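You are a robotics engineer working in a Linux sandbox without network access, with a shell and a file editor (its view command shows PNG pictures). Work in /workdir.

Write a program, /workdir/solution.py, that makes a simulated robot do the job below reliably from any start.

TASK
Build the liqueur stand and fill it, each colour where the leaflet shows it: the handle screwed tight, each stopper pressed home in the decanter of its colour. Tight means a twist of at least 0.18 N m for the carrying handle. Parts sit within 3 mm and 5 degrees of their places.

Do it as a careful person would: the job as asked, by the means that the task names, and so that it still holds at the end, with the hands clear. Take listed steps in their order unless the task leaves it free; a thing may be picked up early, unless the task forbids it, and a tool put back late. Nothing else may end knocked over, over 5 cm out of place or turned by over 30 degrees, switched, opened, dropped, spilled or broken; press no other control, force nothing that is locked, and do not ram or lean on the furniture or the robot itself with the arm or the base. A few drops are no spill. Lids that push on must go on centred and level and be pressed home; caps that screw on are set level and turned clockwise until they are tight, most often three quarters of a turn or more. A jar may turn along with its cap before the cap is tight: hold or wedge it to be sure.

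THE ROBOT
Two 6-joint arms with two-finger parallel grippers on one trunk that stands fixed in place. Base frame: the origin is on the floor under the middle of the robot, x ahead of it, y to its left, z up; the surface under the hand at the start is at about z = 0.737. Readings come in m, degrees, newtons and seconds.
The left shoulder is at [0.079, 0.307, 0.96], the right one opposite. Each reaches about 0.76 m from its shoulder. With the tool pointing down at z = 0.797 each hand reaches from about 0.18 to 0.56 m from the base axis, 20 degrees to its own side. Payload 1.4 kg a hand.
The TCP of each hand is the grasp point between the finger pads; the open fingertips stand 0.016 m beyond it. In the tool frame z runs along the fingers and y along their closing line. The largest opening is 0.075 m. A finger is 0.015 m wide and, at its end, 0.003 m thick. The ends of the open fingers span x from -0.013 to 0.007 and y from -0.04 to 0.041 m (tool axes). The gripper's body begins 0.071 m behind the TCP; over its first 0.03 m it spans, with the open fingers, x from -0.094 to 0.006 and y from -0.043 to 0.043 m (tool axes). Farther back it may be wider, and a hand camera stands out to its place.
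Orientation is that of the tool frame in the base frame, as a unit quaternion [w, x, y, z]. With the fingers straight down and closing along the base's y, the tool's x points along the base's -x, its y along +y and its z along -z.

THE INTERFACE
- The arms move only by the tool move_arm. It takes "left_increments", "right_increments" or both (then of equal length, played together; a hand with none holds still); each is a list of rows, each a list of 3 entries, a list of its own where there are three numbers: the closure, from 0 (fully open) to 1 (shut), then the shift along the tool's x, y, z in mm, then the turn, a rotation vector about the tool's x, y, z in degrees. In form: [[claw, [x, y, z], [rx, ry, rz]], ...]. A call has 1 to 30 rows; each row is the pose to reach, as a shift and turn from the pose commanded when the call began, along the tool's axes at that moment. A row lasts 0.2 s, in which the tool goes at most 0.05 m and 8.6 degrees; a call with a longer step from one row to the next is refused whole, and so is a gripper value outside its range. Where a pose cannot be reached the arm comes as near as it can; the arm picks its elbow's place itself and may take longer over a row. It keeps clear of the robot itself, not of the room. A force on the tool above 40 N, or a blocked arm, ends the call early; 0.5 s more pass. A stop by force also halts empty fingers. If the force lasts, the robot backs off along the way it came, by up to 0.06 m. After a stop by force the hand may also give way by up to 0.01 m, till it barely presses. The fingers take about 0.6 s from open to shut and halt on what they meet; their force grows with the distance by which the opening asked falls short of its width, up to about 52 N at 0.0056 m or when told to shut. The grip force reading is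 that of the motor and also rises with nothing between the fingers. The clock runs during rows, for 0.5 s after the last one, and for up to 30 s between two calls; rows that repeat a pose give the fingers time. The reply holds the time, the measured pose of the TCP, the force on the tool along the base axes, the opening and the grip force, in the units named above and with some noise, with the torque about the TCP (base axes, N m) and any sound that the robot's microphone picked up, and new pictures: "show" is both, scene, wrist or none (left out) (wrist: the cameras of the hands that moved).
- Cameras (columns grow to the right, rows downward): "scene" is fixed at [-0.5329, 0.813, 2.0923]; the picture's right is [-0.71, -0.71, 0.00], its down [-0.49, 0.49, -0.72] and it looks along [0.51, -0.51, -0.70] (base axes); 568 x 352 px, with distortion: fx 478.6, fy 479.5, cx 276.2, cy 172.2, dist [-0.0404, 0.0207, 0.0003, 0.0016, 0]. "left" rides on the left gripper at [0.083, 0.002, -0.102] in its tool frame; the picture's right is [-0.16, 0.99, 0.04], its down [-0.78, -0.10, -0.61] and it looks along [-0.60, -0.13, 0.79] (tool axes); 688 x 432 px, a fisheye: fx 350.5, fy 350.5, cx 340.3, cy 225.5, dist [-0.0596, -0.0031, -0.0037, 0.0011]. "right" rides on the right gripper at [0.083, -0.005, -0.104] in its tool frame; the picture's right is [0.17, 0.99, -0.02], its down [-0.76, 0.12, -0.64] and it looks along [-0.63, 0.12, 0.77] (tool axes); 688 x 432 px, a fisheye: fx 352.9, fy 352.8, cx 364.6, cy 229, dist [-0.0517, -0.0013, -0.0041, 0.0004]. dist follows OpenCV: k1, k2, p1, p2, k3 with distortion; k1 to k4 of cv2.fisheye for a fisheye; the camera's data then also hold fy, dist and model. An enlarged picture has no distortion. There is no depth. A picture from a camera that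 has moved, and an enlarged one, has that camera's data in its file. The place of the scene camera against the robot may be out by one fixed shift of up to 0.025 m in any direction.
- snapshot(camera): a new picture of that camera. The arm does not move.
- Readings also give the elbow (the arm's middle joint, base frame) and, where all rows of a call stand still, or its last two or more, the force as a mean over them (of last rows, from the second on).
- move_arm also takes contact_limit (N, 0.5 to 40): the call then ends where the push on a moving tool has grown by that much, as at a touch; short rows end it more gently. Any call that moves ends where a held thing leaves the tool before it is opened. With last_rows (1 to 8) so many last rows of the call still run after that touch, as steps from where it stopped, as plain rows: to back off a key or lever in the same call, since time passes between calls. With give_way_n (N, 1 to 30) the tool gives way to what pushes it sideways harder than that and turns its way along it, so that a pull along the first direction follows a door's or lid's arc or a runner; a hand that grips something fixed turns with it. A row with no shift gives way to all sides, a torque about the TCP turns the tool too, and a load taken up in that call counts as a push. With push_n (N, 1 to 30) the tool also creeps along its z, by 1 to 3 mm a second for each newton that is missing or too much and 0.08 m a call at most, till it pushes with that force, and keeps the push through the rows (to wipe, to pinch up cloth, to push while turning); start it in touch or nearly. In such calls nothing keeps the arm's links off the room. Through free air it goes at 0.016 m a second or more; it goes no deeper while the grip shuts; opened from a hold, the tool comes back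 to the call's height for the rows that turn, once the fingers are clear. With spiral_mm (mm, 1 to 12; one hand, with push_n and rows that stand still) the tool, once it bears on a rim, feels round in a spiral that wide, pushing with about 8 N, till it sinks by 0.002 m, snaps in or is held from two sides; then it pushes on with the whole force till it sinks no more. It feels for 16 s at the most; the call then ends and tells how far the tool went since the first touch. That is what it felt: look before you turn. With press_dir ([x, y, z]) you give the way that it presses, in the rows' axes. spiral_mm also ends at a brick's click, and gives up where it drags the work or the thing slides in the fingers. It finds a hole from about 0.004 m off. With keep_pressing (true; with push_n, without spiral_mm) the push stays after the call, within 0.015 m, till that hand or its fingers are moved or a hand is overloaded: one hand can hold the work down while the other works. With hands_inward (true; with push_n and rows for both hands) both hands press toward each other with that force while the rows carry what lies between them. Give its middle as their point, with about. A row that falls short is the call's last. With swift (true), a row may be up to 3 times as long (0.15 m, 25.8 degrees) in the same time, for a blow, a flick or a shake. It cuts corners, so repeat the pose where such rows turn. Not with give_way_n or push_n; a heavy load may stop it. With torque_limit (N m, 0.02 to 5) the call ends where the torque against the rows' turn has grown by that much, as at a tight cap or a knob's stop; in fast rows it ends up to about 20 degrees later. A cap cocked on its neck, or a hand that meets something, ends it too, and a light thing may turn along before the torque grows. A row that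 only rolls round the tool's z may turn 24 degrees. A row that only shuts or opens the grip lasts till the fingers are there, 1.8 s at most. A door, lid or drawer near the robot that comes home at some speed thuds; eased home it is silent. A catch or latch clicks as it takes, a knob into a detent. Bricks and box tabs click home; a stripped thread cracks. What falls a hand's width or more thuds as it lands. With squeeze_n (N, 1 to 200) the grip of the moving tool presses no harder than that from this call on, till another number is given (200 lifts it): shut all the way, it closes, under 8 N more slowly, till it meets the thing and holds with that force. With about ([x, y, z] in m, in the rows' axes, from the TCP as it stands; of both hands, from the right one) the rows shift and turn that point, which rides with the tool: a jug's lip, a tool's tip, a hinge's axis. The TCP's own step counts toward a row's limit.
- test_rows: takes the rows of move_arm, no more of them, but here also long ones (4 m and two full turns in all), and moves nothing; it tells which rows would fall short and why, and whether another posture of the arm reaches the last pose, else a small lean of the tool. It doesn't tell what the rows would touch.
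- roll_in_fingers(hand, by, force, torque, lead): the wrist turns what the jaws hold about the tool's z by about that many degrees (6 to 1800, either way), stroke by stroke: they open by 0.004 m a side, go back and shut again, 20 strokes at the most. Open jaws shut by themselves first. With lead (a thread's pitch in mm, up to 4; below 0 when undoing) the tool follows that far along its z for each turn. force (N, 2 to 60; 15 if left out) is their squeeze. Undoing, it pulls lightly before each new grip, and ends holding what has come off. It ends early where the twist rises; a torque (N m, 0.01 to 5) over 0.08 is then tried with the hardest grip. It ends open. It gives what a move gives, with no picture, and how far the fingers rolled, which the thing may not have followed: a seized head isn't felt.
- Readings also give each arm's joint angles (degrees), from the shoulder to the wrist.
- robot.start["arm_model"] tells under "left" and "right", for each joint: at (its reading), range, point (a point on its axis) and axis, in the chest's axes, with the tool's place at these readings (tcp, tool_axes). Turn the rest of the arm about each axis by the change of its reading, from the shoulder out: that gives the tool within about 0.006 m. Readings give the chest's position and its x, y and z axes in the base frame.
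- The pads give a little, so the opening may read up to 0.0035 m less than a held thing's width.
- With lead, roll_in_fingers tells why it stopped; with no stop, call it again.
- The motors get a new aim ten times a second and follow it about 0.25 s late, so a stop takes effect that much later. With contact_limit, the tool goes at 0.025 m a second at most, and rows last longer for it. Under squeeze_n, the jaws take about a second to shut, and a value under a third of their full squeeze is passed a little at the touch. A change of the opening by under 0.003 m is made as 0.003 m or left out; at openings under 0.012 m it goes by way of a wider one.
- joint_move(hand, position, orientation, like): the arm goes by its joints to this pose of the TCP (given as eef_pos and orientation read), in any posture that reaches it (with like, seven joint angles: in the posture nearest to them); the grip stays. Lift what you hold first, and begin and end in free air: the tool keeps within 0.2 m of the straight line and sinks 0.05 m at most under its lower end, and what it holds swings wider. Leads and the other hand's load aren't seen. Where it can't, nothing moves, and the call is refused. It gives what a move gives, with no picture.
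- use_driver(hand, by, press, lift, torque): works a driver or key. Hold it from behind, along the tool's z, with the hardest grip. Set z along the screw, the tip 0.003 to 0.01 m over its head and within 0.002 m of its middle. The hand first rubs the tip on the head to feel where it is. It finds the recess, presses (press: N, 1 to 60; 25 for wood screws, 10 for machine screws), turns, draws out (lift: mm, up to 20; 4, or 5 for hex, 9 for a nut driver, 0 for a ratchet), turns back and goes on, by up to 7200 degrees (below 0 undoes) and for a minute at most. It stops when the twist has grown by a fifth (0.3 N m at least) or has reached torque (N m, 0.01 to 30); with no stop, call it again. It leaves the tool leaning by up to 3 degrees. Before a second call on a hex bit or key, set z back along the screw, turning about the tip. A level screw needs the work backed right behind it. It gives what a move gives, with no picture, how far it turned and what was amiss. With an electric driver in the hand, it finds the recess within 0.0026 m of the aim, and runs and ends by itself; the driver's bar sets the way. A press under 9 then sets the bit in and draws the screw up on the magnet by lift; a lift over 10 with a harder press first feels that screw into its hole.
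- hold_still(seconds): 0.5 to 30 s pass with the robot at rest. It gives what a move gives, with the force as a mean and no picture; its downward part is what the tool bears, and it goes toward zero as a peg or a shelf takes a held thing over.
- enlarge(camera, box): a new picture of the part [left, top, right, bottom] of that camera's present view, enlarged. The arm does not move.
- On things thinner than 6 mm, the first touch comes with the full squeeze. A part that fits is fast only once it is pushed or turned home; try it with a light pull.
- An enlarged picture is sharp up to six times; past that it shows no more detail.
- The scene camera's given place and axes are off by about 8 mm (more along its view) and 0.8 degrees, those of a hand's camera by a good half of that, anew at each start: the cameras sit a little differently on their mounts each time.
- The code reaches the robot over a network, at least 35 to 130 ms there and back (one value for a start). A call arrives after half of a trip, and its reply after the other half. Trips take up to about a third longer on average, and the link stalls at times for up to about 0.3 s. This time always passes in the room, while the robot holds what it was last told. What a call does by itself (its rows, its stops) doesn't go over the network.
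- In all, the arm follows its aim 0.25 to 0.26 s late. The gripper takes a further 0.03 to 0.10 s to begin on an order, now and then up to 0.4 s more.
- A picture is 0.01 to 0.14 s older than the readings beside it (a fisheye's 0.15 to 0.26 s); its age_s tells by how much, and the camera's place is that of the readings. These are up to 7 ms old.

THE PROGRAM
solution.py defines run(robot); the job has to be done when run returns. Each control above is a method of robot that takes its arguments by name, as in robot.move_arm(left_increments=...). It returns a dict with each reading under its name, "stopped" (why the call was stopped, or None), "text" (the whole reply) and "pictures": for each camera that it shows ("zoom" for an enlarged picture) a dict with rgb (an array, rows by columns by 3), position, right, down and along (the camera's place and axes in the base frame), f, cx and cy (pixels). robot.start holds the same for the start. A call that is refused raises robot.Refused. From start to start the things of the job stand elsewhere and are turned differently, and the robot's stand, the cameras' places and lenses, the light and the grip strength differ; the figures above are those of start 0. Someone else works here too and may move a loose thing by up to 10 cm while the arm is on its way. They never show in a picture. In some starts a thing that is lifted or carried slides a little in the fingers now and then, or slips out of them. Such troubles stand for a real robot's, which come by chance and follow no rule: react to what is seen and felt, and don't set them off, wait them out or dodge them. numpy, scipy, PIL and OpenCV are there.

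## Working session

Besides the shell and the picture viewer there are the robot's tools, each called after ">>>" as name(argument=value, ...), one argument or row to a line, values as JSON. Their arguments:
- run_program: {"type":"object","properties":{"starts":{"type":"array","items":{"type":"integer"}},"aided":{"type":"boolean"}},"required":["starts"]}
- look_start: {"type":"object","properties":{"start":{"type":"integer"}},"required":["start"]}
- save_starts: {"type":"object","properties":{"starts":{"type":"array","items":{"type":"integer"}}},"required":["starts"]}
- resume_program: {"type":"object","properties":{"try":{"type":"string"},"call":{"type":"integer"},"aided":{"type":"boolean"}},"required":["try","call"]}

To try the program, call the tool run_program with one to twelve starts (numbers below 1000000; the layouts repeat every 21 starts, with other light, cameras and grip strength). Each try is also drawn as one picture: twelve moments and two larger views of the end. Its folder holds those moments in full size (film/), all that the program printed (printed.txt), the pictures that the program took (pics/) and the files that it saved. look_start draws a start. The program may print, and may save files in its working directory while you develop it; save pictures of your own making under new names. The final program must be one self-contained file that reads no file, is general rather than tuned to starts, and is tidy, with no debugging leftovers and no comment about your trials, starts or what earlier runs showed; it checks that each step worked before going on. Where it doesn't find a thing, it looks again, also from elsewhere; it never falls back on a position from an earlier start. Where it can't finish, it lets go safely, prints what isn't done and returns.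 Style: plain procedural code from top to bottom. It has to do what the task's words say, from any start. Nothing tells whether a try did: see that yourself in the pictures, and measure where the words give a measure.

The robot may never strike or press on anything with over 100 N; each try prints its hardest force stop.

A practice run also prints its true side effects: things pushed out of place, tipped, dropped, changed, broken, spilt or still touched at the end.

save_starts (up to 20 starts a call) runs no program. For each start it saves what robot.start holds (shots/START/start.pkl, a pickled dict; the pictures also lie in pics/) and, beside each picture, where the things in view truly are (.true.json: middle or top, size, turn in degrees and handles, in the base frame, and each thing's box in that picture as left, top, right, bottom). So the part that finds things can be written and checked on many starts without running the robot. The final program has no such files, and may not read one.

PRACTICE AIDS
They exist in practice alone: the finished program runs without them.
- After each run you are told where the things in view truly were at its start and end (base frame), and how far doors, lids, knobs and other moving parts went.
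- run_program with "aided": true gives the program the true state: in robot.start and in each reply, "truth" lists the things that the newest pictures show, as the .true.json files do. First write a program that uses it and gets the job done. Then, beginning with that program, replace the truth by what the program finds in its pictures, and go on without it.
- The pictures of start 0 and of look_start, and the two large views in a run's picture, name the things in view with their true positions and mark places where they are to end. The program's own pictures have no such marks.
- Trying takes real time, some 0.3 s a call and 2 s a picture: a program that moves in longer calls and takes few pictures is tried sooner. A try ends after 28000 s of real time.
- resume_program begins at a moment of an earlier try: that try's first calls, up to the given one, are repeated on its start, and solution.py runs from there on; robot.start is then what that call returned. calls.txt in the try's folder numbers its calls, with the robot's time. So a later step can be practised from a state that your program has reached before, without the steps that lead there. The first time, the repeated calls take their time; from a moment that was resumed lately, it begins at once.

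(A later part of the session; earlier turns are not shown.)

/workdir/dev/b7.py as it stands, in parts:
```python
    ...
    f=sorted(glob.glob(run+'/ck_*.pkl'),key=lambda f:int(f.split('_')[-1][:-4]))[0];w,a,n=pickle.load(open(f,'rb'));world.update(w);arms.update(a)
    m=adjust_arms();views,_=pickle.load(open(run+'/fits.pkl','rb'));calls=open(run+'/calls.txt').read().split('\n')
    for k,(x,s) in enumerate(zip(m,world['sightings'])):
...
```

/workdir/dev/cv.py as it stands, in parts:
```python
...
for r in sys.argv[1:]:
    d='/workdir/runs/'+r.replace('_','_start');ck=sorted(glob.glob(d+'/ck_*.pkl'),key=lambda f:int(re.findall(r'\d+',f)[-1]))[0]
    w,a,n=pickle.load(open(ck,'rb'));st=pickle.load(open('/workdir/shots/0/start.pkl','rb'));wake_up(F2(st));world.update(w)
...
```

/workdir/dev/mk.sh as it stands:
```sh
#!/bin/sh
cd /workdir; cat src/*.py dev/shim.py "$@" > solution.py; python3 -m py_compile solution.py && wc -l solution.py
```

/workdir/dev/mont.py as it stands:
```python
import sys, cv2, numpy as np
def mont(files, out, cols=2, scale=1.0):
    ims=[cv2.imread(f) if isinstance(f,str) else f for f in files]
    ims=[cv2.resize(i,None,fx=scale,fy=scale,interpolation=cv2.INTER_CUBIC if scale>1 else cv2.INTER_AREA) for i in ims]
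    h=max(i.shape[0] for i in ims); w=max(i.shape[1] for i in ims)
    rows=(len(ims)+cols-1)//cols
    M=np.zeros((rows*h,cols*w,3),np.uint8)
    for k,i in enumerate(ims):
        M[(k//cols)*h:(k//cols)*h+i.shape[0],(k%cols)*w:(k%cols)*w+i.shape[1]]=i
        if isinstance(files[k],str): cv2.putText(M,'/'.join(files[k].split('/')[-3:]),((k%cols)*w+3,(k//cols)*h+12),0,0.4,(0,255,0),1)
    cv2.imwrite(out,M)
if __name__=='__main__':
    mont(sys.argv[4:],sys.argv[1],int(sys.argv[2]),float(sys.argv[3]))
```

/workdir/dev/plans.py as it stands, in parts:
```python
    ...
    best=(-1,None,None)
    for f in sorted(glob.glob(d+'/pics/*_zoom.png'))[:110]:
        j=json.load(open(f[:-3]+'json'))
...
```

View /workdir/v/a.png

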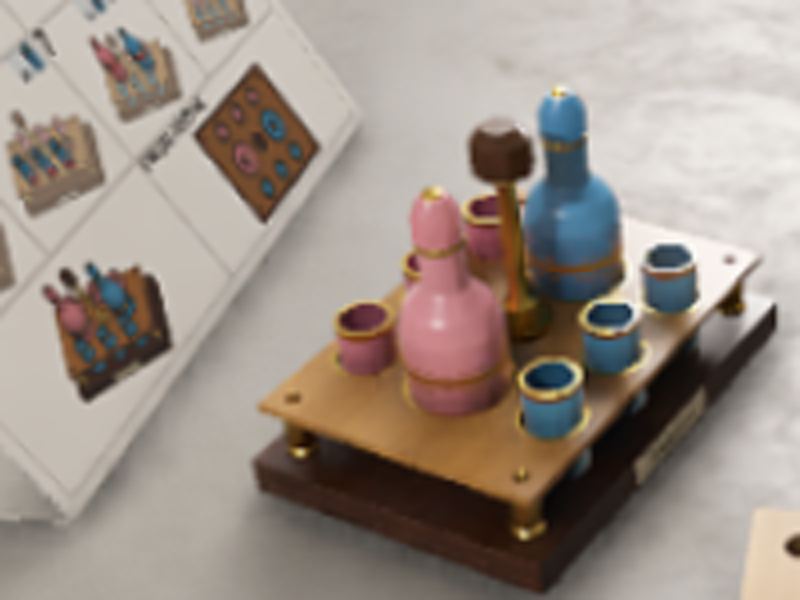

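```bash
cd /workdir/dev; cat > zc.py <<'EOF'
"""zc.py 046_470 cols scale call call ...: the enlarged pictures of these calls."""
import sys,glob,cv2,re
from mont import mont
d='/workdir/runs/'+sys.argv[1].replace('_','_start')
calls=[int(l.split()[0]) for l in open(d+'/calls.txt') if 'enlarge' in l]
files=sorted(glob.glob(d+'/pics/*_zoom.png'),key=lambda f:int(re.findall(r'\d+',f)[-1]));ims=[]
for c,f in zip(calls,files):
    if str(c) in sys.argv[4:]:
        im=cv2.imread(f);cv2.putText(im,str(c),(5,40),0,1.3,(0,0,255),3);ims.append(im)
mont(ims,'/workdir/v/a.png',int(sys.argv[2]),float(sys.argv[3]))
EOF
python3 zc.py 046_470 4 0.45 246 250 252 265 267 268 270 271; grep -n "def sits_in" -B2 -A45 ../src/70_handle.py
```

```text
228-
229-
230:def sits_in(hand, thing, place):
231-    """Look at a thing that was let go, from elsewhere too if need be. Tells whether it is in its place."""
232-    sides, seen, lean = [], False, (1.2 if thing["kind"] == "plate" and place["depth"] else 6) * DEG
233-    while len(sides) < 3:
234-        view, fits = look_at(hand, thing, 0.012), []
235-        for start in (carried(thing["kind"], thing["T"], pose_of(place)) @ thing["T"], thing["T"]):
236-            thing["T"] = start
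237-            fits.append(best_fit(view, thing, (1.5, 1.5, 5, 2, 2, 3), 5 * MM))
238-        found = best_of(fits)
239-        if matches(found):
240-            thing["T"], seen = found["T"], True
241-            off = inverse(pose_of(place)) @ thing["T"]
242-            if length(off[:2, 3]) < 4.5 * MM and off[2, 3] < place["proud"] + 3 * MM and off[2, 2] > np.cos(lean):
243-                return True
244-        if not place["depth"]:
245-            break
246-        sides.append(unit(tool_pose(hand)[:3, :3] @ [0.5, 0, -1]))
247-        if go_and_see(hand, middle_of(thing), 0.06, 0.25, UP, sides):
248-            measure_host(hand, place["host"])
249-    if not seen:
250-        forget(thing)
251-    return False
252-
253-
```

View /workdir/v/a.png

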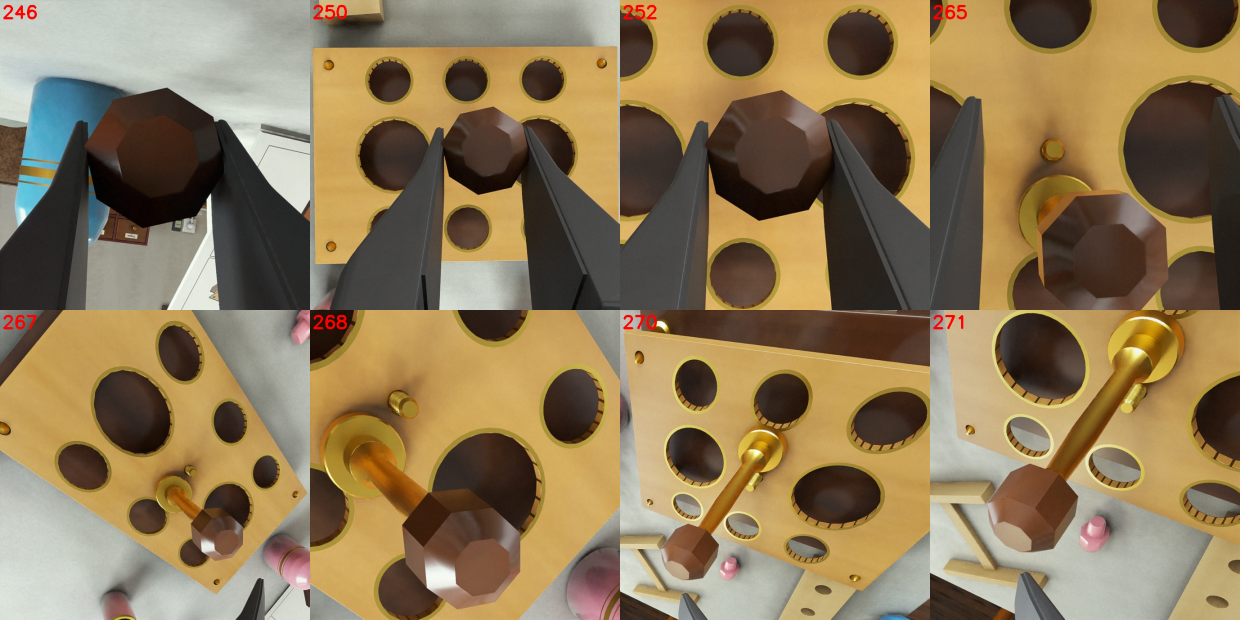

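```bash
cd /workdir/dev; sed -n 1,228p ../src/70_handle.py; ./mk.sh dev/x7.py; cat x7.py
```

```text
# ---------------------------------------------------------------- picking up and putting in
# A place is a pose "at" in the frame of a "host", with the "depth" by which the thing sinks into it.

def pose_of(place, lift=0.0):
    return shifted(place["host"]["T"] @ place["at"], UP * lift)


def carried(kind, old, new):
    """The least motion that takes a thing from one pose to another, leaving out turns that change nothing."""
    if kind in SLAB:
        new = min(new @ spins_of(kind), key=lambda T: abs(wrap(yaw_of(T) - yaw_of(old))))
        return new @ inverse(old)
    return pose(new[:3, 3], align(old[:3, 2], new[:3, 2])) @ pose(-old[:3, 3])


def squared(in_hand, slack=0.0):
    """A thing's pose in the hand, turned about the pinch until its axis is within slack of lying flat on the pads."""
    axis, foot = in_hand[:3, 2], in_hand[:3, 3]
    pinch = pose(foot + axis * (axis @ (UP * 8 * MM - foot)))
    flat = unit(np.array([axis[0], np.clip(axis[1], -slack, slack), axis[2]]))
    return pinch @ pose(axes=align(axis, flat)) @ inverse(pinch) @ in_hand


def measure_in_hand(hand, view, flip=False):
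    """Find how the held thing sits in the fingers; it may have slid or swung between the pads.

    The plate may show nearly edge on, and then only a close guess leads to it.
    """
    thing, tool, best = arms[hand]["held"], tool_pose(hand), None
    swings = [(angle, 2) for angle in np.arange(1, 10) if thing["kind"] == "plate"] + [(angle, 9) for angle in (4, 9, 16, 26)]
    for swing, doubt in [(0, 2), (0, 9)] + [(way * angle, doubt) for angle, doubt in swings for way in (1, -1)]:
        thing["T"] = tool @ pose(axes=about(1, swing * DEG)) @ thing["in hand"]
        found = best_fit(view, thing, (2, 6, 2, doubt + 1, 1, doubt + 1), doubt * MM, tool[:3, :3], flip)
        if matches(found, best["match"] + 0.04 if best else 0.4) and found["count"] > 60:
            best = found
        if matches(best, 0.62):
            break
    if best:
        thing["in hand"] = squared(inverse(tool) @ best["T"], 3 * DEG)
    thing["T"] = tool @ thing["in hand"]


def move_stand(change):
    for thing in world["things"]:
        if thing.get("mounted"):
            moved = change @ thing["T"]
            thing["T"] = pose(moved[:3, 3], about(2, yaw_of(moved)))


def close_fit(view, part, doubt):
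    """Fit the base or the plate to a close picture of a bit of it; what that tells little of, such as the height, stays."""
    found = best_fit(view, part, (0.15, 0.15, 0.3, 2, 2, 1.5), doubt)
    if found:
        before, info = part["T"] @ found["centre"], found["info"] * (60 / view["f"]) ** 2
        stiffness = np.diag((np.array([0.02, 0.02, 0.3, 1.3, 1.3, 0.8]) * np.repeat([DEG, MM], 3)) ** -2)
        step = np.linalg.solve(info + stiffness, info @ as_nudge(inverse(before) @ found["T"] @ found["centre"]))
        found["T"] = before @ nudge(step) @ inverse(found["centre"])
    return found


def measure_stand(hand, part, doubt, view=None):
    """Look at the base or the plate, or use a close picture of it, and correct the pose of all that is mounted."""
    found = close_fit(view, part, doubt) if view else slab_fit(look_at(hand, part, 0.0, 0.75), part, doubt)
    if matches(found, 0.45):
        move_stand(found["T"] @ inverse(part["T"]))
    return matches(found, 0.45)


def measure_host(hand, host, view=None):
    """Correct the pose of what takes a thing: by a close picture if there is one, else by ever wider ones.

    A decanter that is hidden behind its stopper is placed by the plate.
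    """
    correct = measure_stand if host["kind"] in SLAB else measure
    if host["kind"] == "table" or (view and correct(hand, host, 4 * MM, view)) or correct(hand, host, 4 * MM):
        return True
    if host["kind"] == "decanter":
        host["T"] = pose_of(host["place"])
        return measure_host(hand, host["place"]["host"])
    return correct(hand, host, 0.015)


def find_stand_again(hand):
    """Search widely for a stand that someone may have moved."""
    part = [thing for thing in known("base") + known("plate") if thing.get("mounted")][-1]
    view = go_and_see(hand, middle_of(part), 0.12, 0.4) and look_at(hand, part, 0.1)
    starts = part["T"] @ pose(axes=about(2, np.arange(-32, 33, 4) * DEG)) if view else []
    found = best_of(fit(view, part, (1, 1, 5, 100, 100, 2), 0.11, guess=T) for T in starts)
    if matches(found):
        move_stand(found["T"] @ inverse(part["T"]))


def rise(hand, height=HOVER):
    """Go up and away, as far as the joints allow."""
    tools = backed_off(tool_pose(hand), np.linspace([height], 0, 9))
    return glide(hand, tools[np.argmax(leeway(joints_for(hand, tools)) > 0)])


def let_go(hand, opening):
    arm = arms[hand]
    del arm["held"]["in hand"]
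    arm["held"] = None
    set_fingers(hand, opening, 2)


def has_dropped(hand):
    """Whether the held thing is gone from the fingers; if so, it will be searched for."""
    thing = arms[hand]["held"]
    if thing and not still_holds(hand):
        print(f"The {thing['kind']} has slipped out of the fingers.")
        let_go(hand, 0.03)
        forget(thing)
    return not arms[hand]["held"]


def grasp(move):
    """Go to a thing, see where it is now, and shut the fingers on it. Tells whether they hold it."""
    hand, thing, tool, width, opening = (move[key] for key in ("hand", "thing", "tool", "width", "opening"))
    arm, planned = arms[hand], thing["T"]
    park(OTHER[hand])
    arm["opening"] = arm["release"] = opening
    if not travel(hand, joints_for(hand, backed_off(tool, HOVER))):
        return False
    scan(hand, middle_of(thing), 0.16)
    if not (measure_host(hand, thing) if thing.get("mounted") else is_known(thing) and measure(hand, thing, 10 * MM, flip=True)):
        if not thing.get("mounted"):
            forget(thing)
        return False
    goal = carried(thing["kind"], planned, thing["T"]) @ tool
    if length(as_nudge(inverse(tool) @ goal) / np.repeat([0.4, 0.02], 3)) > 1:
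        return False
    if np.isinf(rate_tools(hand, goal[None], np.array([opening]), thing, thing["T"], 0.02)[0]):
        return False
    reached = all(settle(hand, backed_off(goal, height), 3 * MM) for height in (HOVER, 4 * MM))
    if reached and measure(hand, thing, 2 * MM):
        goal = carried(thing["kind"], planned, thing["T"]) @ tool
    if reached and settle(hand, goal):
        shut_on(hand, width)
        if -7 * MM < arm["width"] - width < 6 * MM:
            return True
        set_fingers(hand, opening, 2)
    rise(hand)
    return False


def pick(move):
    """Take a thing and lift it. Tells whether it is held."""
    hand, thing = move["hand"], move["thing"]
    if not grasp(move):
        return False
    arms[hand]["held"], thing["origin"] = thing, thing["T"]
    thing["in hand"] = squared(inverse(tool_pose(hand)) @ thing["T"])
    rise(hand)
    if not has_dropped(hand):
        measure_in_hand(hand, look_at(hand, thing), flip=thing["kind"] == "pillar" and not upright(thing))
    return bool(arms[hand]["held"])


def grip_now(hand):
    arm = arms[hand]
    return {"T": inverse(arm["held"]["in hand"])[None], "opening": np.array([arm["release"]]), "cost": np.zeros(1)}


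def tool_over(thing, tool, place, lift):
    """The tool's pose, much like the given one, that has the held thing so high over its place."""
    return carried(thing["kind"], tool @ thing["in hand"], pose_of(place, lift)) @ tool


def line_up(hand, tool, place):
    """Steer the held thing by sight until it hangs just over its place. Tells whether that worked."""
    thing, aim = arms[hand]["held"], tool
    for closely in [False] + [True] * 3 * (place["depth"] > 0):
        if has_dropped(hand):
            return False
        view = look_at(hand, thing, 0.012)
        measure_in_hand(hand, view)
        if not measure_host(hand, place["host"], view if closely else None):
            return False
        before, aim = aim, tool_over(thing, tool, place, max(place["depth"], place["proud"]) + 3.5 * MM)
        if closely and length(((aim - before) @ thing["in hand"])[:3, 3]) < 1.2 * MM:
            break
        if not settle(hand, aim, 2.2 * MM):
            return False
    return True


def sink(hand, tool, place, feelers):
    """Lower the held thing into its place; where it catches on the rim, feel round a few times.

    Pressed on the rim, the wrist yields and the thing slides on outward, so each try starts a little short.
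    """
    thing, depth, q = arms[hand]["held"], place["depth"], arms[hand]["q"]
    short = (tool_at(hand, pushing_down(q, 1.0)) - tool_at(hand, q))[:3, 3] * [1, 1, 0]
    offsets = [0.2 * short] + [short + about(2, 2.4 * i + feelers) @ [1.8 * MM * np.sqrt(i), 0, 0] for i in range(feelers)]

    def reaches(lift):
        stopped = glide(hand, shifted(tool_over(thing, tool, place, lift), offsets[0]), 0.08)
        return np.inf if stopped else thing["T"][2, 3] - pose_of(place)[2, 3]

    for lift in [depth - 8 * MM, depth - 14 * MM][:int(depth / 8 / MM)] + [-2 * MM]:
        while (height := reaches(lift)) > max(lift, place["proud"]) + 3.3 * MM:
            del offsets[0]
            if not offsets or height > depth + 4 * MM or np.isinf(reaches(height + 1.5 * MM)):
                return False
        offsets[0] = offsets[0] / 2
    return True


def lead_in(hand, place):
    """Carry the held thing over a place and lower it in. Tells whether it went down."""
    thing, depth = arms[hand]["held"], place["depth"]
    for feelers in (4, 8, 12) if depth else (0,):
        cost, (tool,) = rate_grips(hand, thing, pose_of(place), grip_now(hand), depth + LEAD_IN)
        above = tool_over(thing, tool, place, depth + LEAD_IN)
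        if np.isinf(cost[0]) or not travel(hand, joints_for(hand, above)):
            break
        lined_up = line_up(hand, tool, place)
        if lined_up and sink(hand, tool, place, feelers) and not has_dropped(hand):
            return True
        rise(hand, above[2, 3] - tool_pose(hand)[2, 3])
        if has_dropped(hand):
            break
        if depth and not lined_up:
            find_stand_again(hand)
        if feelers > 4:
            world["failures"].append((hand, tool))
    return False

2600 solution.py
_swing,_gap=swing,handle_gap
def swing(h,*a,**k):
    r=_swing(h,*a,**k);log('  swing',round(np.degrees(a[2][-1])),arms[h]['force'],arms[h]['torque'],arms[h]['width']);return r
def handle_gap(h,H,p):
    DEV['fitlog']=0;r=_gap(h,H,p);DEV['fitlog']=1;log('  gap',r and round(r*1000,2),_short(p['T']),round(np.degrees(yaw_of(p['T'])),1));return r

_gb,_play=get_bearings,play
def play(h,*a,**k):
    r=_play(h,*a,**k);A=arms[h]
    if sys._getframe(1).f_code.co_name in('push_down','drag'): log('  push',tool_pose(h)[:3,3]*1000,np.degrees(tool_pose(h)[2,:2]),np.degrees(A['q']-A['aim']).round(1),A['force'],A['torque'])
    return r
def get_bearings():
    DEV['fitlog']=0;base,plan=_gb();inventory();log(plan);checkpoint('bearings');DEV['fitlog']=1
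    return base,plan
def main(robot):
    _run(robot);checkpoint('end')
    r=robot.snapshot(camera='scene');pickle.dump((robot.start.get('truth'),r.get('truth')),open('truth.pkl','wb'))
```

```bash
cd /workdir; cat src/60_grips.py; sed -n 55,158p src/30_fit.py
```

```text
# ---------------------------------------------------------------- choosing grips

# Where turned parts are gripped: the height and how much wider the fingers open, in mm, and how much less that is liked.
GRIP_PLACES = {"pillar": [(27, 13, 0), (27, 7, 1), (33, 9, 1.2)],
               "glass": [(48, 13, 0), (48, 6, 1), (52, 8, 1), (30, 8, 1.5)],
               "decanter": [(103, 13, 0), (108, 7, 1), (60, 10, 1.5)],
               "post": [(40, 13, 0)],
               "stopper": [(23, 13, 0), (23, 6, 1), (7, 8, 1.5)],
               "handle": [(104, 13, 0), (70, 34, 0.3), (108, 6, 1), (70, 10, 1), (45, 10, 1)]}
# How far toward the fingertips the part's axis may lie, in mm, and how much less that is liked.
BITES = [(3, 0), (8, 0.25), (11, 0.7), (13, 1.5)]
HOVER = 0.04
LEAD_IN = 0.022


def width_at(kind, height):
    heights, radii = sized(PROFILE[kind]).T
    return 2 * np.interp(height, heights, radii)


def plate_webs():
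    """The strips between the plate's four inner holes that the fingers can span: where they touch."""
    holes = [(np.array([x, y], float), r) for x, y, r in HOLES["plate"] if r > 10 and x * y == 0]
    return [(a + unit(b - a) * r, b + unit(a - b) * s, min(r, s) < 20)
            for (a, r), (b, s) in itertools.permutations(holes, 2) if length(a - b) - r - s < 60]


def grips_of(kind, awkward=False):
    """The grips on a kind of thing: the tool's pose in its frame, its width there, the opening, a cost."""
    grips = []
    if kind == "plate":
        for (a, b, narrow), tilt in itertools.product(plate_webs(), np.arange(0, 61, 4) * DEG):
            slope = 1 / (np.sin(tilt) + np.cos(tilt))
            inside = MM * np.array([7 - 10 * slope, 0, 26 - 10 * (slope + 1 / np.cos(tilt))])
            axes = about(2, np.arctan2(*(b - a) * [-1, 1])) @ about(1, np.pi - tilt)
            width = sized(length(b - a)) + (3 + 1.5 * narrow) * MM
            grips.append((pose(sized([*(a + b) / 2, 2.5]), axes) @ pose(-inside), width, min(width + 0.011, WIDEST),
                          4 * narrow + abs(tilt - 20 * DEG) + (8 + 24 * narrow) * max(tilt - 42 * DEG, 0)))
    else:
        places = [place for place in GRIP_PLACES[kind] if awkward or place[2] < 1]
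        for (height, spare, cost), (bite, more), tilt in itertools.product(places, BITES, np.arange(-135, 136, 7.5) * DEG):
            width = width_at(kind, sized(height))
            # Seen end on by the hand's camera, a part doesn't show how it sits in the fingers.
            end_on = np.exp(-((tilt + 39 * DEG) / (18 * DEG)) ** 2)
            grips.append((pose(sized([0, 0, height]), about(1, np.pi - tilt)) @ pose((0, 0, -bite * MM)), width,
                          width + spare * MM, cost + more + end_on))
    return dict(zip(("T", "width", "opening", "cost"), map(np.array, zip(*grips))))


def slanting_grips(thing, count=20000):
    """Chance grips that meet a lying thing at a slant and can be reached; it swings into line as the fingers shut."""
    kind, chance = thing["kind"], world["chance"]
    height, spare, cost = np.array(GRIP_PLACES[kind])[chance.integers(len(GRIP_PLACES[kind]), size=count)].T
    slant, pinch = chance.uniform(-35, 35, count) * DEG, chance.uniform((-5, -2, 5), (6, 2, 14), (count, 3)) * MM
    axes = about(2, chance.uniform(0, 2 * np.pi, count)) @ about(0, slant) @ about(1, chance.uniform(0, 2 * np.pi, count))
    width = width_at(kind, sized(height))
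    grips = {"T": pose(np.outer(sized(height + chance.uniform(-6, 6, count)), UP), axes) @ pose(-pinch), "width": width,
             "opening": np.minimum(width + spare * MM + 0.012 * np.abs(slant), WIDEST),
             "cost": 1 + cost + 3 * slant ** 2 + (length(pinch) / 0.013) ** 4}
    grips = some_grips(grips, axes[:, :, 2] @ thing["T"][2, :3] < -0.3)
    cost = np.min([rate_tools(hand, thing["T"] @ grips["T"], grips["opening"], thing, thing["T"], HOVER) for hand in SIDE], axis=0)
    return some_grips(grips, np.argsort(cost + grips["cost"])[:min(np.isfinite(cost).sum(), 40)])


def any_grips(thing):
    """The grips that will do for just moving a thing elsewhere."""
    sets = [grips_of(thing["kind"], awkward=True)]
    while not upright(thing) and len(sets) < 80 and sum(len(grips["T"]) for grips in sets[1:]) < 40:
        sets.append(slanting_grips(thing))
    return {key: np.concatenate([grips[key] for grips in sets]) for key in sets[0]}


def some_grips(grips, which):
    return {key: values[which] for key, values in grips.items()}


def plain_grips(kind):
    """The usual grips on an upright thing: from above or from the side, with the camera below."""
    grips = grips_of(kind)
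    return some_grips(grips, (grips["T"][:, 0, 2] > -0.3) & (grips["T"][:, 2, 2] < 0.1))


def spins_of(kind, step=10):
    """The turns about its own axis that leave a thing as it is."""
    return pose(axes=about(2, np.arange(0, 360, 180 if kind == "plate" else step) * DEG))


def way_out(tool):
    """The steepest way along which open fingers leave a thing without sweeping through it."""
    return unit(UP - tool[..., :3, 1] * tool[..., 2:3, 1])


def backed_off(tool, distance):
    return shifted(tool, way_out(tool) * distance)


def rate_tools(hand, tools, openings, thing, T, rise):
    """What it costs to have the tool at these poses round a thing at T, and to rise from there.

    Once the thing is held, the margins that its move was planned with may be used up.
    Poses like those in which something has failed cost more.
    """
    held = "in hand" in thing
    least_gap, least_angle = (-2 * MM, 0.0) if held else (MM, DEG)
    cost, q = np.full(len(tools), np.inf), joints_for(hand, tools)
    index = np.flatnonzero((leeway(q) > least_angle) & (tools[:, 2, 3] - 0.1 * tools[:, 2, 2] > world["table"] + 0.02))
    spare = np.minimum(leeway(q[index]), leeway(joints_for(hand, backed_off(tools[index], rise))) + least_angle)
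    balls = arm_balls(hand, q[index], openings[index], loaded=False)
    # Where a thing seems sunk into the table, the table is that much lower.
    sunk = np.clip(-over_table(placed_balls(T, thing_balls(thing["kind"]))), 0, 4 * MM)
    gap = np.where(spare > least_angle, np.minimum((over_table(balls) + sunk) * (1 if held else 3), 0.014), -1.0)
    # The plate's rest is open in the middle, where the plate is gripped.
    others, itself = obstacles(thing, *known("rest") * (thing["kind"] == "plate")), [] if held else [dict(thing, T=T)]
    for share in (0, 0.2, 0.5, 1):
        alive = gap > least_gap
        raised = balls[alive] + share * rise * way_out(tools[index[alive]])[:, None] @ np.eye(3, 4)
        gap[alive] = np.minimum.reduce([gap[alive], clearance(raised, others, 0.014), 5 * clearance(raised, itself, 0.003)])
    ease = np.maximum([gap / MM, spare / DEG], -2)
    risk = (1.5 * np.exp(-ease / 6) + 4 * np.exp(-ease / 1.5)).sum(0)
    cost[index] = np.where(gap > least_gap, risk, np.inf)
    for apart in (tools - tool for tried, tool in world["failures"] if tried == hand):
        cost += 1.5 * np.exp(-(length(apart[:, :2, 3]) / 0.04) ** 2 - (apart[:, :3, :3] ** 2).sum((1, 2)))
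    return cost + 0.6 * (1 + tools[:, 2, 2]) + 4 * tools[:, 2, 1] ** 2


def rate_grips(hand, thing, T, grips, rise=HOVER):
    """For each grip on a thing at pose T: the cost and the tool's pose at the best turn about its axis."""
    tools = T @ spins_of(thing["kind"], 2 if "in hand" in thing else 10) @ grips["T"][:, None]
    openings = np.repeat(grips["opening"], tools.shape[1])
    cost = rate_tools(hand, tools.reshape(-1, 4, 4), openings, thing, T, rise).reshape(tools.shape[:2])
    return cost.min(1), tools[np.arange(len(tools)), cost.argmin(1)]


def edge_profiles(view, pixels, normals, reach):
    """Edge strength across each outline point; edges that run another way count less."""
    blur = 0.8 if reach < 5 else 1.4 if reach < 14 else 2.5
    image = contrast(view, blur)
    offsets = np.linspace(-1.2, 1.2, 25) * reach
    tangent = normals[:, None, ::-1] * [1, -1] * blur
    across = normals[:, None] * blur * 0.7
    middle = pixels[:, None] + normals[:, None] * offsets[:, None]
    a, b, c, d = (sample(image, middle + i * across + j * tangent) for i in (1, -1) for j in (1, -1))
    return offsets, np.maximum(length(a + b - c - d) - 0.7 * length(a - b + c - d), 0)


def nearest_edges(view, pixels, normals, reach):
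    """For each outline point: how far off its edge lies, and how clear that edge is (0 to 1)."""
    offsets, strength = edge_profiles(view, pixels, normals, reach)
    before, here, after = strength[:, :-2], strength[:, 1:-1], strength[:, 2:]
    merit = np.sqrt(here) * (here >= before) * (here > after) * np.exp(-0.5 * (offsets[1:-1] / reach / 0.8) ** 2)
    best = np.arange(len(pixels)), merit.argmax(1)
    a, b, c = before[best], here[best], after[best]
    fine = np.clip(0.5 * (a - c) / np.minimum(a - 2 * b + c, -1e-6), -0.5, 0.5)
    return offsets[1:-1][best[1]] + fine * (offsets[1] - offsets[0]), (merit[best] > 0) * b ** 2 / (b ** 2 + 50)


def edge_map(view, shrink):
    """How clearly an edge of each of eight directions passes each pixel of the shrunk picture."""
    key = ("edges", shrink)
    if key not in view["cache"]:
        image = cv2.resize(contrast(view, 0.8), None, fx=1 / shrink, fy=1 / shrink, interpolation=cv2.INTER_AREA)
        gx, gy = cv2.Sobel(image, -1, 1, 0, scale=0.25), cv2.Sobel(image, -1, 0, 1, scale=0.25)
        total = np.ones((1, 3), np.float32)
        xx, xy, yy = (cv2.transform(g, total) for g in (gx * gx, gx * gy, gy * gy))
        layers = []
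        for angle in np.arange(8) * np.pi / 4:
            match = np.maximum(((xx - yy) * float(np.cos(angle)) + xy * float(2 * np.sin(angle))) / (xx + yy + 60), 0)
            layers.append((255 * cv2.GaussianBlur(match * match, (0, 0), 0.7)).astype(np.uint8))
        view["cache"][key] = np.array(layers)
    return view["cache"][key]


def edge_support(view, pixels, normals, shrink):
    layers = edge_map(view, shrink)
    layer = np.rint(np.arctan2(normals[..., 1], normals[..., 0]) * 8 / np.pi).astype(int) % 8
    cell = np.clip(((pixels + 0.5) / shrink).astype(np.int32), 0, np.array(layers.shape[:0:-1]) - 1)
    return layers[layer, cell[..., 1], cell[..., 0]] / np.float32(255)


def slide_outline(view, thing, X, doubt, ways):
    """Shift the thing along two ways (camera frame), within doubt, to where its outline fits best."""
    points, along = seen_outline(view, thing, X, 9)
    if len(points) < 12:
        return X
    normals = pixels_and_normals(view, X, points, along)[1]
    points = to_world(X, points)
    pixel = points[:, 2].mean() / view["f"]
    shrink = 1 if doubt < 10 * pixel else 2 if doubt < 30 * pixel else 4
    steps = np.linspace(-doubt, doubt, 2 * int(doubt / pixel / shrink) + 3)
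    shifts = np.array(list(itertools.product(steps, steps))) @ ways.T
    score = edge_support(view, project(view, points + shifts[:, None]), normals, shrink).mean(1)
    return shifted(X, shifts[np.argmax(score * (1 - 0.12 * (length(shifts) / doubt) ** 2))])


def fit(view, thing, spread, doubt=0.0, reaches=(9, 5, 3, 2, 2), axes=np.eye(3), guess=None):
    """Fit a thing's outline to one picture, starting from a guessed pose or else from where it is thought to be.

    spread is how far its turn (degrees) and place (mm) may be out, along the axes and about its
    middle. Returns its pose in the camera's frame, the share of its outline that was matched,
    and the information that the picture holds on that pose; None where too little of it shows.
    """
    centre, guess = pose(np.mean(bounds(thing), axis=0)), thing["T"] if guess is None else guess
    start = inverse(view["T"]) @ guess
    stiffness = np.kron(np.eye(2), guess[:3, :3].T @ axes) / (np.asarray(spread) * np.repeat([DEG, MM], 3))
    stiffness = stiffness @ stiffness.T
    shifts = view["T"][:3, :3].T @ axes * spread[3:] / max(spread[3:])
    most_visible = np.linalg.svd(np.cross(unit((start @ centre)[:3, 3]), shifts.T))[0][:, :2]
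    X = slide_outline(view, thing, start, doubt, shifts @ most_visible) if doubt else start
    for reach in reaches:
        points, along = seen_outline(view, thing, X, 7)
        if len(points) < 12:
            return None
        pixels, normals = pixels_and_normals(view, X, points, along)
        offset, clear = nearest_edges(view, pixels, normals, reach)
        found = pixels + normals * offset[:, None]
        # Neighbouring edge points err together, so many of them count as few.
        worth = min(1.0, 40 / len(points)) / 0.4 ** 2
        for _ in range(3):
            placed = to_world(X, points)
            miss = ((found - project(view, placed)) * normals).sum(1)
            slope = np.column_stack([normals, -(normals * placed[:, :2]).sum(1) / placed[:, 2]])
            slope = (slope * view["f"] / placed[:, 2:]) @ X[:3, :3]
            J = np.hstack([np.cross(points - centre[:3, 3], slope), slope])
            weight = worth * clear / (1 + (miss / (0.15 + 0.3 * reach)) ** 2) ** 1.5
            info = J.T @ (J * weight[:, None])
            pull = as_nudge(inverse(X @ centre) @ start @ centre)
            step = np.linalg.solve(info + stiffness, J.T @ (weight * miss) + stiffness @ pull)
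            X = X @ centre @ nudge(step) @ inverse(centre)
    tolerance = max(1.0, 0.15 * MM * view["f"] / placed[:, 2].mean())
    return {"X": X, "T": view["T"] @ X, "match": float(np.mean(clear * (np.abs(miss) < tolerance))),
            "info": info, "centre": centre, "count": len(points)}


def best_of(fits):
    return max(filter(None, fits), key=lambda found: found["match"], default=None)
```

>>> run_program(
  starts=[470],
)

```text
start 470: the program ran to its end; ended at 1115 s after 716 calls; force stops 0; side effects: none; picture: runs/047_start470/film.png
truly, at the start (base frame, m): liqueur stand base middle [0.471, -0.117, 0.78], turned 2.0 degrees; brass pillar middle [0.407, 0.166, 0.77], turned -41.0 degrees; brass pillar middle [0.308, 0.136, 0.77], turned -177.0 degrees; brass pillar middle [0.423, 0.297, 0.77], turned -60.0 degrees; brass pillar middle [0.501, -0.002, 0.77], turned -136.0 degrees; gallery plate middle [0.625, 0.192, 0.769], turned -72.0 degrees; opaline glass middle [0.53, -0.287, 0.774], turned 135.0 degrees; opaline glass middle [0.634, -0.315, 0.774], turned -119.0 degrees; opaline glass middle [0.36, -0.255, 0.774], turned 171.0 degrees; opaline glass middle [0.359, -0.332, 0.774], turned 131.0 degrees; opaline glass middle [0.377, -0.464, 0.774], turned -29.0 degrees; opaline glass middle [0.486, -0.478, 0.774], turned 63.0 degrees; opaline decanter middle [0.661, -0.097, 0.806], turned -1.0 degrees; opaline decanter middle [0.791, -0.503, 0.806], turned -178.0 degrees; carrying handle middle [0.662, -0.548, 0.762], turned -150.0 degrees; stopper middle [0.475, 0.077, 0.758], turned -87.0 degrees
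truly, at the end (base frame, m): liqueur stand base middle [0.471, -0.117, 0.78], turned 2.0 degrees; brass pillar middle [0.575, -0.044, 0.781], turned -49.0 degrees; brass pillar middle [0.368, -0.19, 0.781], turned -86.0 degrees; brass pillar middle [0.579, -0.184, 0.781], turned 162.0 degrees; gallery plate middle [0.472, -0.118, 0.799], turned -178.0 degrees; opaline glass middle [0.469, -0.06, 0.798], turned 14.0 degrees; opaline glass middle [0.53, -0.059, 0.798], turned -135.0 degrees; opaline glass middle [0.41, -0.062, 0.798], turned 6.0 degrees; opaline glass middle [0.414, -0.176, 0.798], turned -46.0 degrees; opaline glass middle [0.474, -0.175, 0.798], turned -57.0 degrees; opaline glass middle [0.532, -0.173, 0.798], turned 97.0 degrees; opaline decanter middle [0.417, -0.119, 0.83], turned 25.0 degrees; opaline decanter middle [0.529, -0.115, 0.83], turned -99.0 degrees; carrying handle middle [0.471, -0.117, 0.863], turned 9.0 degrees; stopper middle [0.417, -0.119, 0.894], turned -162.0 degrees; stopper middle [0.529, -0.115, 0.894], turned 119.0 degrees
The stand is built and filled.
```

```bash
cd /workdir; awk '/MOVE handle/{p=1} /> screw_in/{p=0} p' runs/047_start470/log.txt | grep -v "measure_stand\|scan" | cut -c1-175 | awk '{k=$5" "$6; if(k!=last||NR<3||$5!="measure_in_hand"||++c<0) print; last=k}' | head -48; cmp <(head -264 runs/046_start470/calls.txt | awk '{print $4}') <(head -264 runs/047_start470/calls.txt| awk '{print $4}')
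```

```text
[ 215  320.8   399]  MOVE handle 2.2 right plate [ 632.14 -562.06  766.25] [ 0.74  0.31 -0.6 ] [-0.5   0.85 -0.18] grip [  4.87   0.   112.86] 46
[ 215  320.8   399]  > pick dict
[ 220  329.1   414]     fit measure handle 0.73/549 d [-0.2  -0.74 -0.29] axis [-49.33 -29.15   0.18] foot [ 729.59 -506.25   15.24]
[ 220  329.1   414]     fit measure handle 0.72/549 d [-0.2  -0.74 -0.29] axis [-49.33 -29.15   0.18] foot [ 729.59 -506.25   15.24]
[ 220  329.1   414]     fit measure handle 0.44/538 d [-0.6  -0.99 -0.19] axis [-49.32 -29.17   0.21] foot [ 729.18 -506.49   15.3 ]
[ 220  329.1   414]     fit measure handle 0.23/405 d [7.58 3.8  0.68] axis [49.32 29.15 -0.35] foot [ 632.45 -563.73   16.78]
[ 220  329.1   414]     fit measure handle 0.27/388 d [7.83 3.93 0.43] axis [49.36 29.08 -0.39] foot [ 632.66 -563.52   16.56]
[ 220  329.1   415]     fit measure handle 0.23/401 d [4.47 1.88 1.02] axis [49.33 29.13 -0.65] foot [ 629.33 -565.62   17.43]
[ 221  335.4   416]     glide r [ 2.63 -0.84  0.29] miss [ 0.35  0.47 -0.41] [ 0.18  0.15 -0.11] F [-9.5  8.1  2. ] [-0.05 -0.02 -0.09] w 46.1 
[ 222  336.9   417]     glide r [  2.87  -5.93 -35.03] miss [1.32 2.36 0.73] [ 0.12 -0.02  0.01] F [-0.7  0.3 -0.7] [0.01 0.   0.02] w 46.1 
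[ 223  336.9   418]     fit measure handle 0.80/368 d [ 0.4  -0.45  0.1 ] axis [-49.35 -29.11   0.08] foot [ 730.01 -506.75   15.44]
[ 223  336.9   418]     fit measure handle 0.30/427 d [ 0.17 -0.78 -0.01] axis [-49.26 -29.26  -0.03] foot [ 729.69 -506.91   15.45]
[ 223  336.9   418]     fit measure handle 0.26/423 d [ 0.   -1.34 -0.76] axis [-49.56 -28.76   0.11] foot [ 729.83 -508.01   14.56]
[ 224  338.5   419]     glide r [-0.59 -3.38 -4.65] miss [ 1.38 -0.79  0.43] [0.01 0.07 0.16] F [-6.1  3.9  1.1] [-0.01 -0.04 -0.02] w 46.1 
[ 225  339.7   420]     glide r [-1.38  0.79 -0.43] miss [-0.42  0.46 -1.47] [0.19 0.28 0.16] F [ 6.2 -2.7 -1.1] [ 0.04  0.1  -0.01] w 46.1 
[ 226  340.9   421]     glide r [ 0.42 -0.46  1.47] miss [-0.26  0.17 -1.41] [0.02 0.05 0.09] F [ 2.3 -2.1 -1.2] [ 0.05  0.04 -0.02] w 46.1 
[ 228  344.1   425]     glide r [-3.64  6.14 39.36] miss [-3.17 -1.98 -4.49] [ 0.02  0.92 -0.41] F [ 1.5 -1.4 -4.1] [0.   0.01 0.01] w 30.0 
[ 229  344.1   426]     fit measure_in_hand handle 0.83/200 d [ 1.25 -1.62 -0.76] axis [-49.77 -28.36   1.28] foot [ 724.94 -505.23   47.56]
[ 229  344.1   426]     fit measure_in_hand handle 0.19/218 d [ 2.01 -0.79 -0.87] axis [-49.94 -28.07   1.13] foot [ 725.88 -504.72   47.61]
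[ 229  344.1   426]     fit measure_in_hand handle 0.83/200 d [ 1.25 -1.6  -0.75] axis [-49.76 -28.37   1.26] foot [ 724.94 -505.21   47.59]
[ 229  344.1   426]  < pick True cpu 5.6
[ 229  344.1   426]  > lead_in right dict
[ 232  351.2   437]     fit measure_in_hand handle 0.75/160 d [-0.81  0.86  0.02] axis [ 0.1  -0.43 57.29] foot [ 477.9  -111.5    89.21]
[ 232  351.2   437]     fit measure_in_hand handle 0.51/147 d [-0.12  0.88  0.12] axis [-0.56 -0.44 57.29] foot [ 479.3  -111.46   89.31]
[ 232  351.2   437]     fit measure_in_hand handle 0.75/159 d [-0.85  0.87  0.01] axis [ 0.15 -0.43 57.29] foot [ 477.81 -111.48   89.2 ]
[ 234  353.3   441]     glide r [  3.12   2.07 -16.62] miss [-1.43 -1.17  0.58] [-0.41 -0.07 -0.09] F [-2.5 -0.4  0.5] [0.02 0.04 0.06] w 30.0 
[ 235  353.3   442]     fit measure_in_hand handle 0.75/158 d [ 0.19 -0.14  0.31] axis [-0.18  0.52 57.29] foot [ 480.28 -112.5    73.39]
[ 235  353.3   442]     fit measure_in_hand handle 0.23/185 d [-1.25  2.07  0.47] axis [ 1.47 -1.52 57.26] foot [ 477.08 -108.12   73.59]
[ 235  353.3   442]     fit measure_in_hand handle 0.74/159 d [ 0.05 -0.02  0.32] axis [-0.02  0.39 57.29] foot [ 479.97 -112.25   73.4 ]
[ 236  354.9   444]     glide r [ 0.73  2.   -0.97] miss [-0.84 -1.18  0.99] [-0.54 -0.16 -0.17] F [ 1.4 -0.4  0.6] [0.02 0.02 0.02] w 30.0 
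[ 237  354.9   445]     fit measure_in_hand handle 0.74/156 d [-0.12  0.43 -0.61] axis [-0.18  0.45 57.29] foot [ 480.04 -111.21   72.8 ]
[ 237  354.9   445]     fit measure_in_hand handle 0.23/171 d [-0.54  0.96 -1.05] axis [ 0.5   0.13 57.29] foot [ 478.89 -110.33   72.36]
[ 237  354.9   445]     fit measure_in_hand handle 0.74/157 d [-0.35  0.6  -0.6 ] axis [ 0.07  0.27 57.3 ] foot [ 479.54 -110.84   72.81]
[ 237  354.9   445]   > sink right [ 479.92 -114.94  918.63] dict 4
[ 238  357.1   449]      glide r [  1.     0.41 -11.92] miss [-1.51  1.46  6.18] [ 0.58 -0.06 -0.1 ] F [-3.8 -1.3  5.1] [-0.26  0.03  0.  ] w 30.0 
[ 239  358.7   452]      glide r [ 1.42 -2.4   1.57] miss [-0.16 -0.09  0.03] [ 0.07 -0.09 -0.19] F [4.3 0.2 0.8] [-0.1   0.01  0.  ] w 30.0 
[ 240  360.3   455]      glide r [ 0.16  0.09 -7.78] miss [-1.05  0.36  6.54] [ 0.91  0.03 -0.23] F [ 1.3 -2.3  5.4] [-0.3   0.01  0.02] w 30.0 
[ 241  361.8   458]      glide r [ 2.84 -0.15  1.61] miss [-0.3  -1.09  0.32] [ 0.23 -0.09 -0.33] F [-3.4 -0.6 -1.5] [ 0.09 -0.02 -0.02] w 30.0 
[ 242  363.4   460]      glide r [ 0.3   1.09 -8.47] miss [-1.08  0.8   6.33] [ 1.16 -0.06 -0.17] F [ 4.3 -3.3  7.1] [-0.38  0.07  0.06] w 30.0 
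[ 243  365.0   463]      glide r [-2.77  0.48  1.65] miss [ 0.96 -1.59  0.33] [ 0.23 -0.18 -0.21] F [-3.  -0.1 -2.5] [ 0.09 -0.02  0.01] w 30.0 
[ 244  366.5   466]      glide r [-0.96  1.59 -8.31] miss [-0.94  0.59  6.27] [ 1.01 -0.31 -0.33] F [-3.  -1.3  4.2] [-0.3  -0.06 -0.01] w 29.8 
[ 245  368.3   469]      glide r [ 3.63 -5.13  1.63] miss [-0.88  2.66  0.52] [ 0.13 -0.11  0.15] F [-4.3  0.  -1.1] [0.09 0.02 0.01] w 29.8 
[ 246  369.9   472]      glide r [ 0.88 -2.66 -8.42] miss [-1.89  1.99  6.41] [1.08 0.3  0.04] F [ 2.8 -2.4  5.4] [-0.29  0.08 -0.03] w 29.8 
[ 246  369.9   472]   < sink False cpu 0.1
[ 247  371.2   474]     glide r [-0.47 -0.02 23.73] miss [-0.52 -0.14 -1.11] [-0.04 -0.08 -0.  ] F [ 0.  -1.1 -3.1] [ 0.03 -0.02  0.  ] w 29.8 
[ 249  372.4   477]     fit measure_in_hand handle 0.76/159 d [ 0.51 -0.44  0.05] axis [-0.42  0.52 57.29] foot [ 481.17 -112.97   90.9 ]
[ 249  372.4   477]     fit measure_in_hand handle 0.23/151 d [0.41 0.34 1.31] axis [-0.44 -0.22 57.29] foot [ 481.08 -111.41   92.16]
[ 249  372.4   477]     fit measure_in_hand handle 0.76/159 d [ 0.46 -0.39  0.05] axis [-0.36  0.46 57.29] foot [ 481.05 -112.86   90.9 ]
/dev/fd/63 /dev/fd/62 differ: byte 87, line 11
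```

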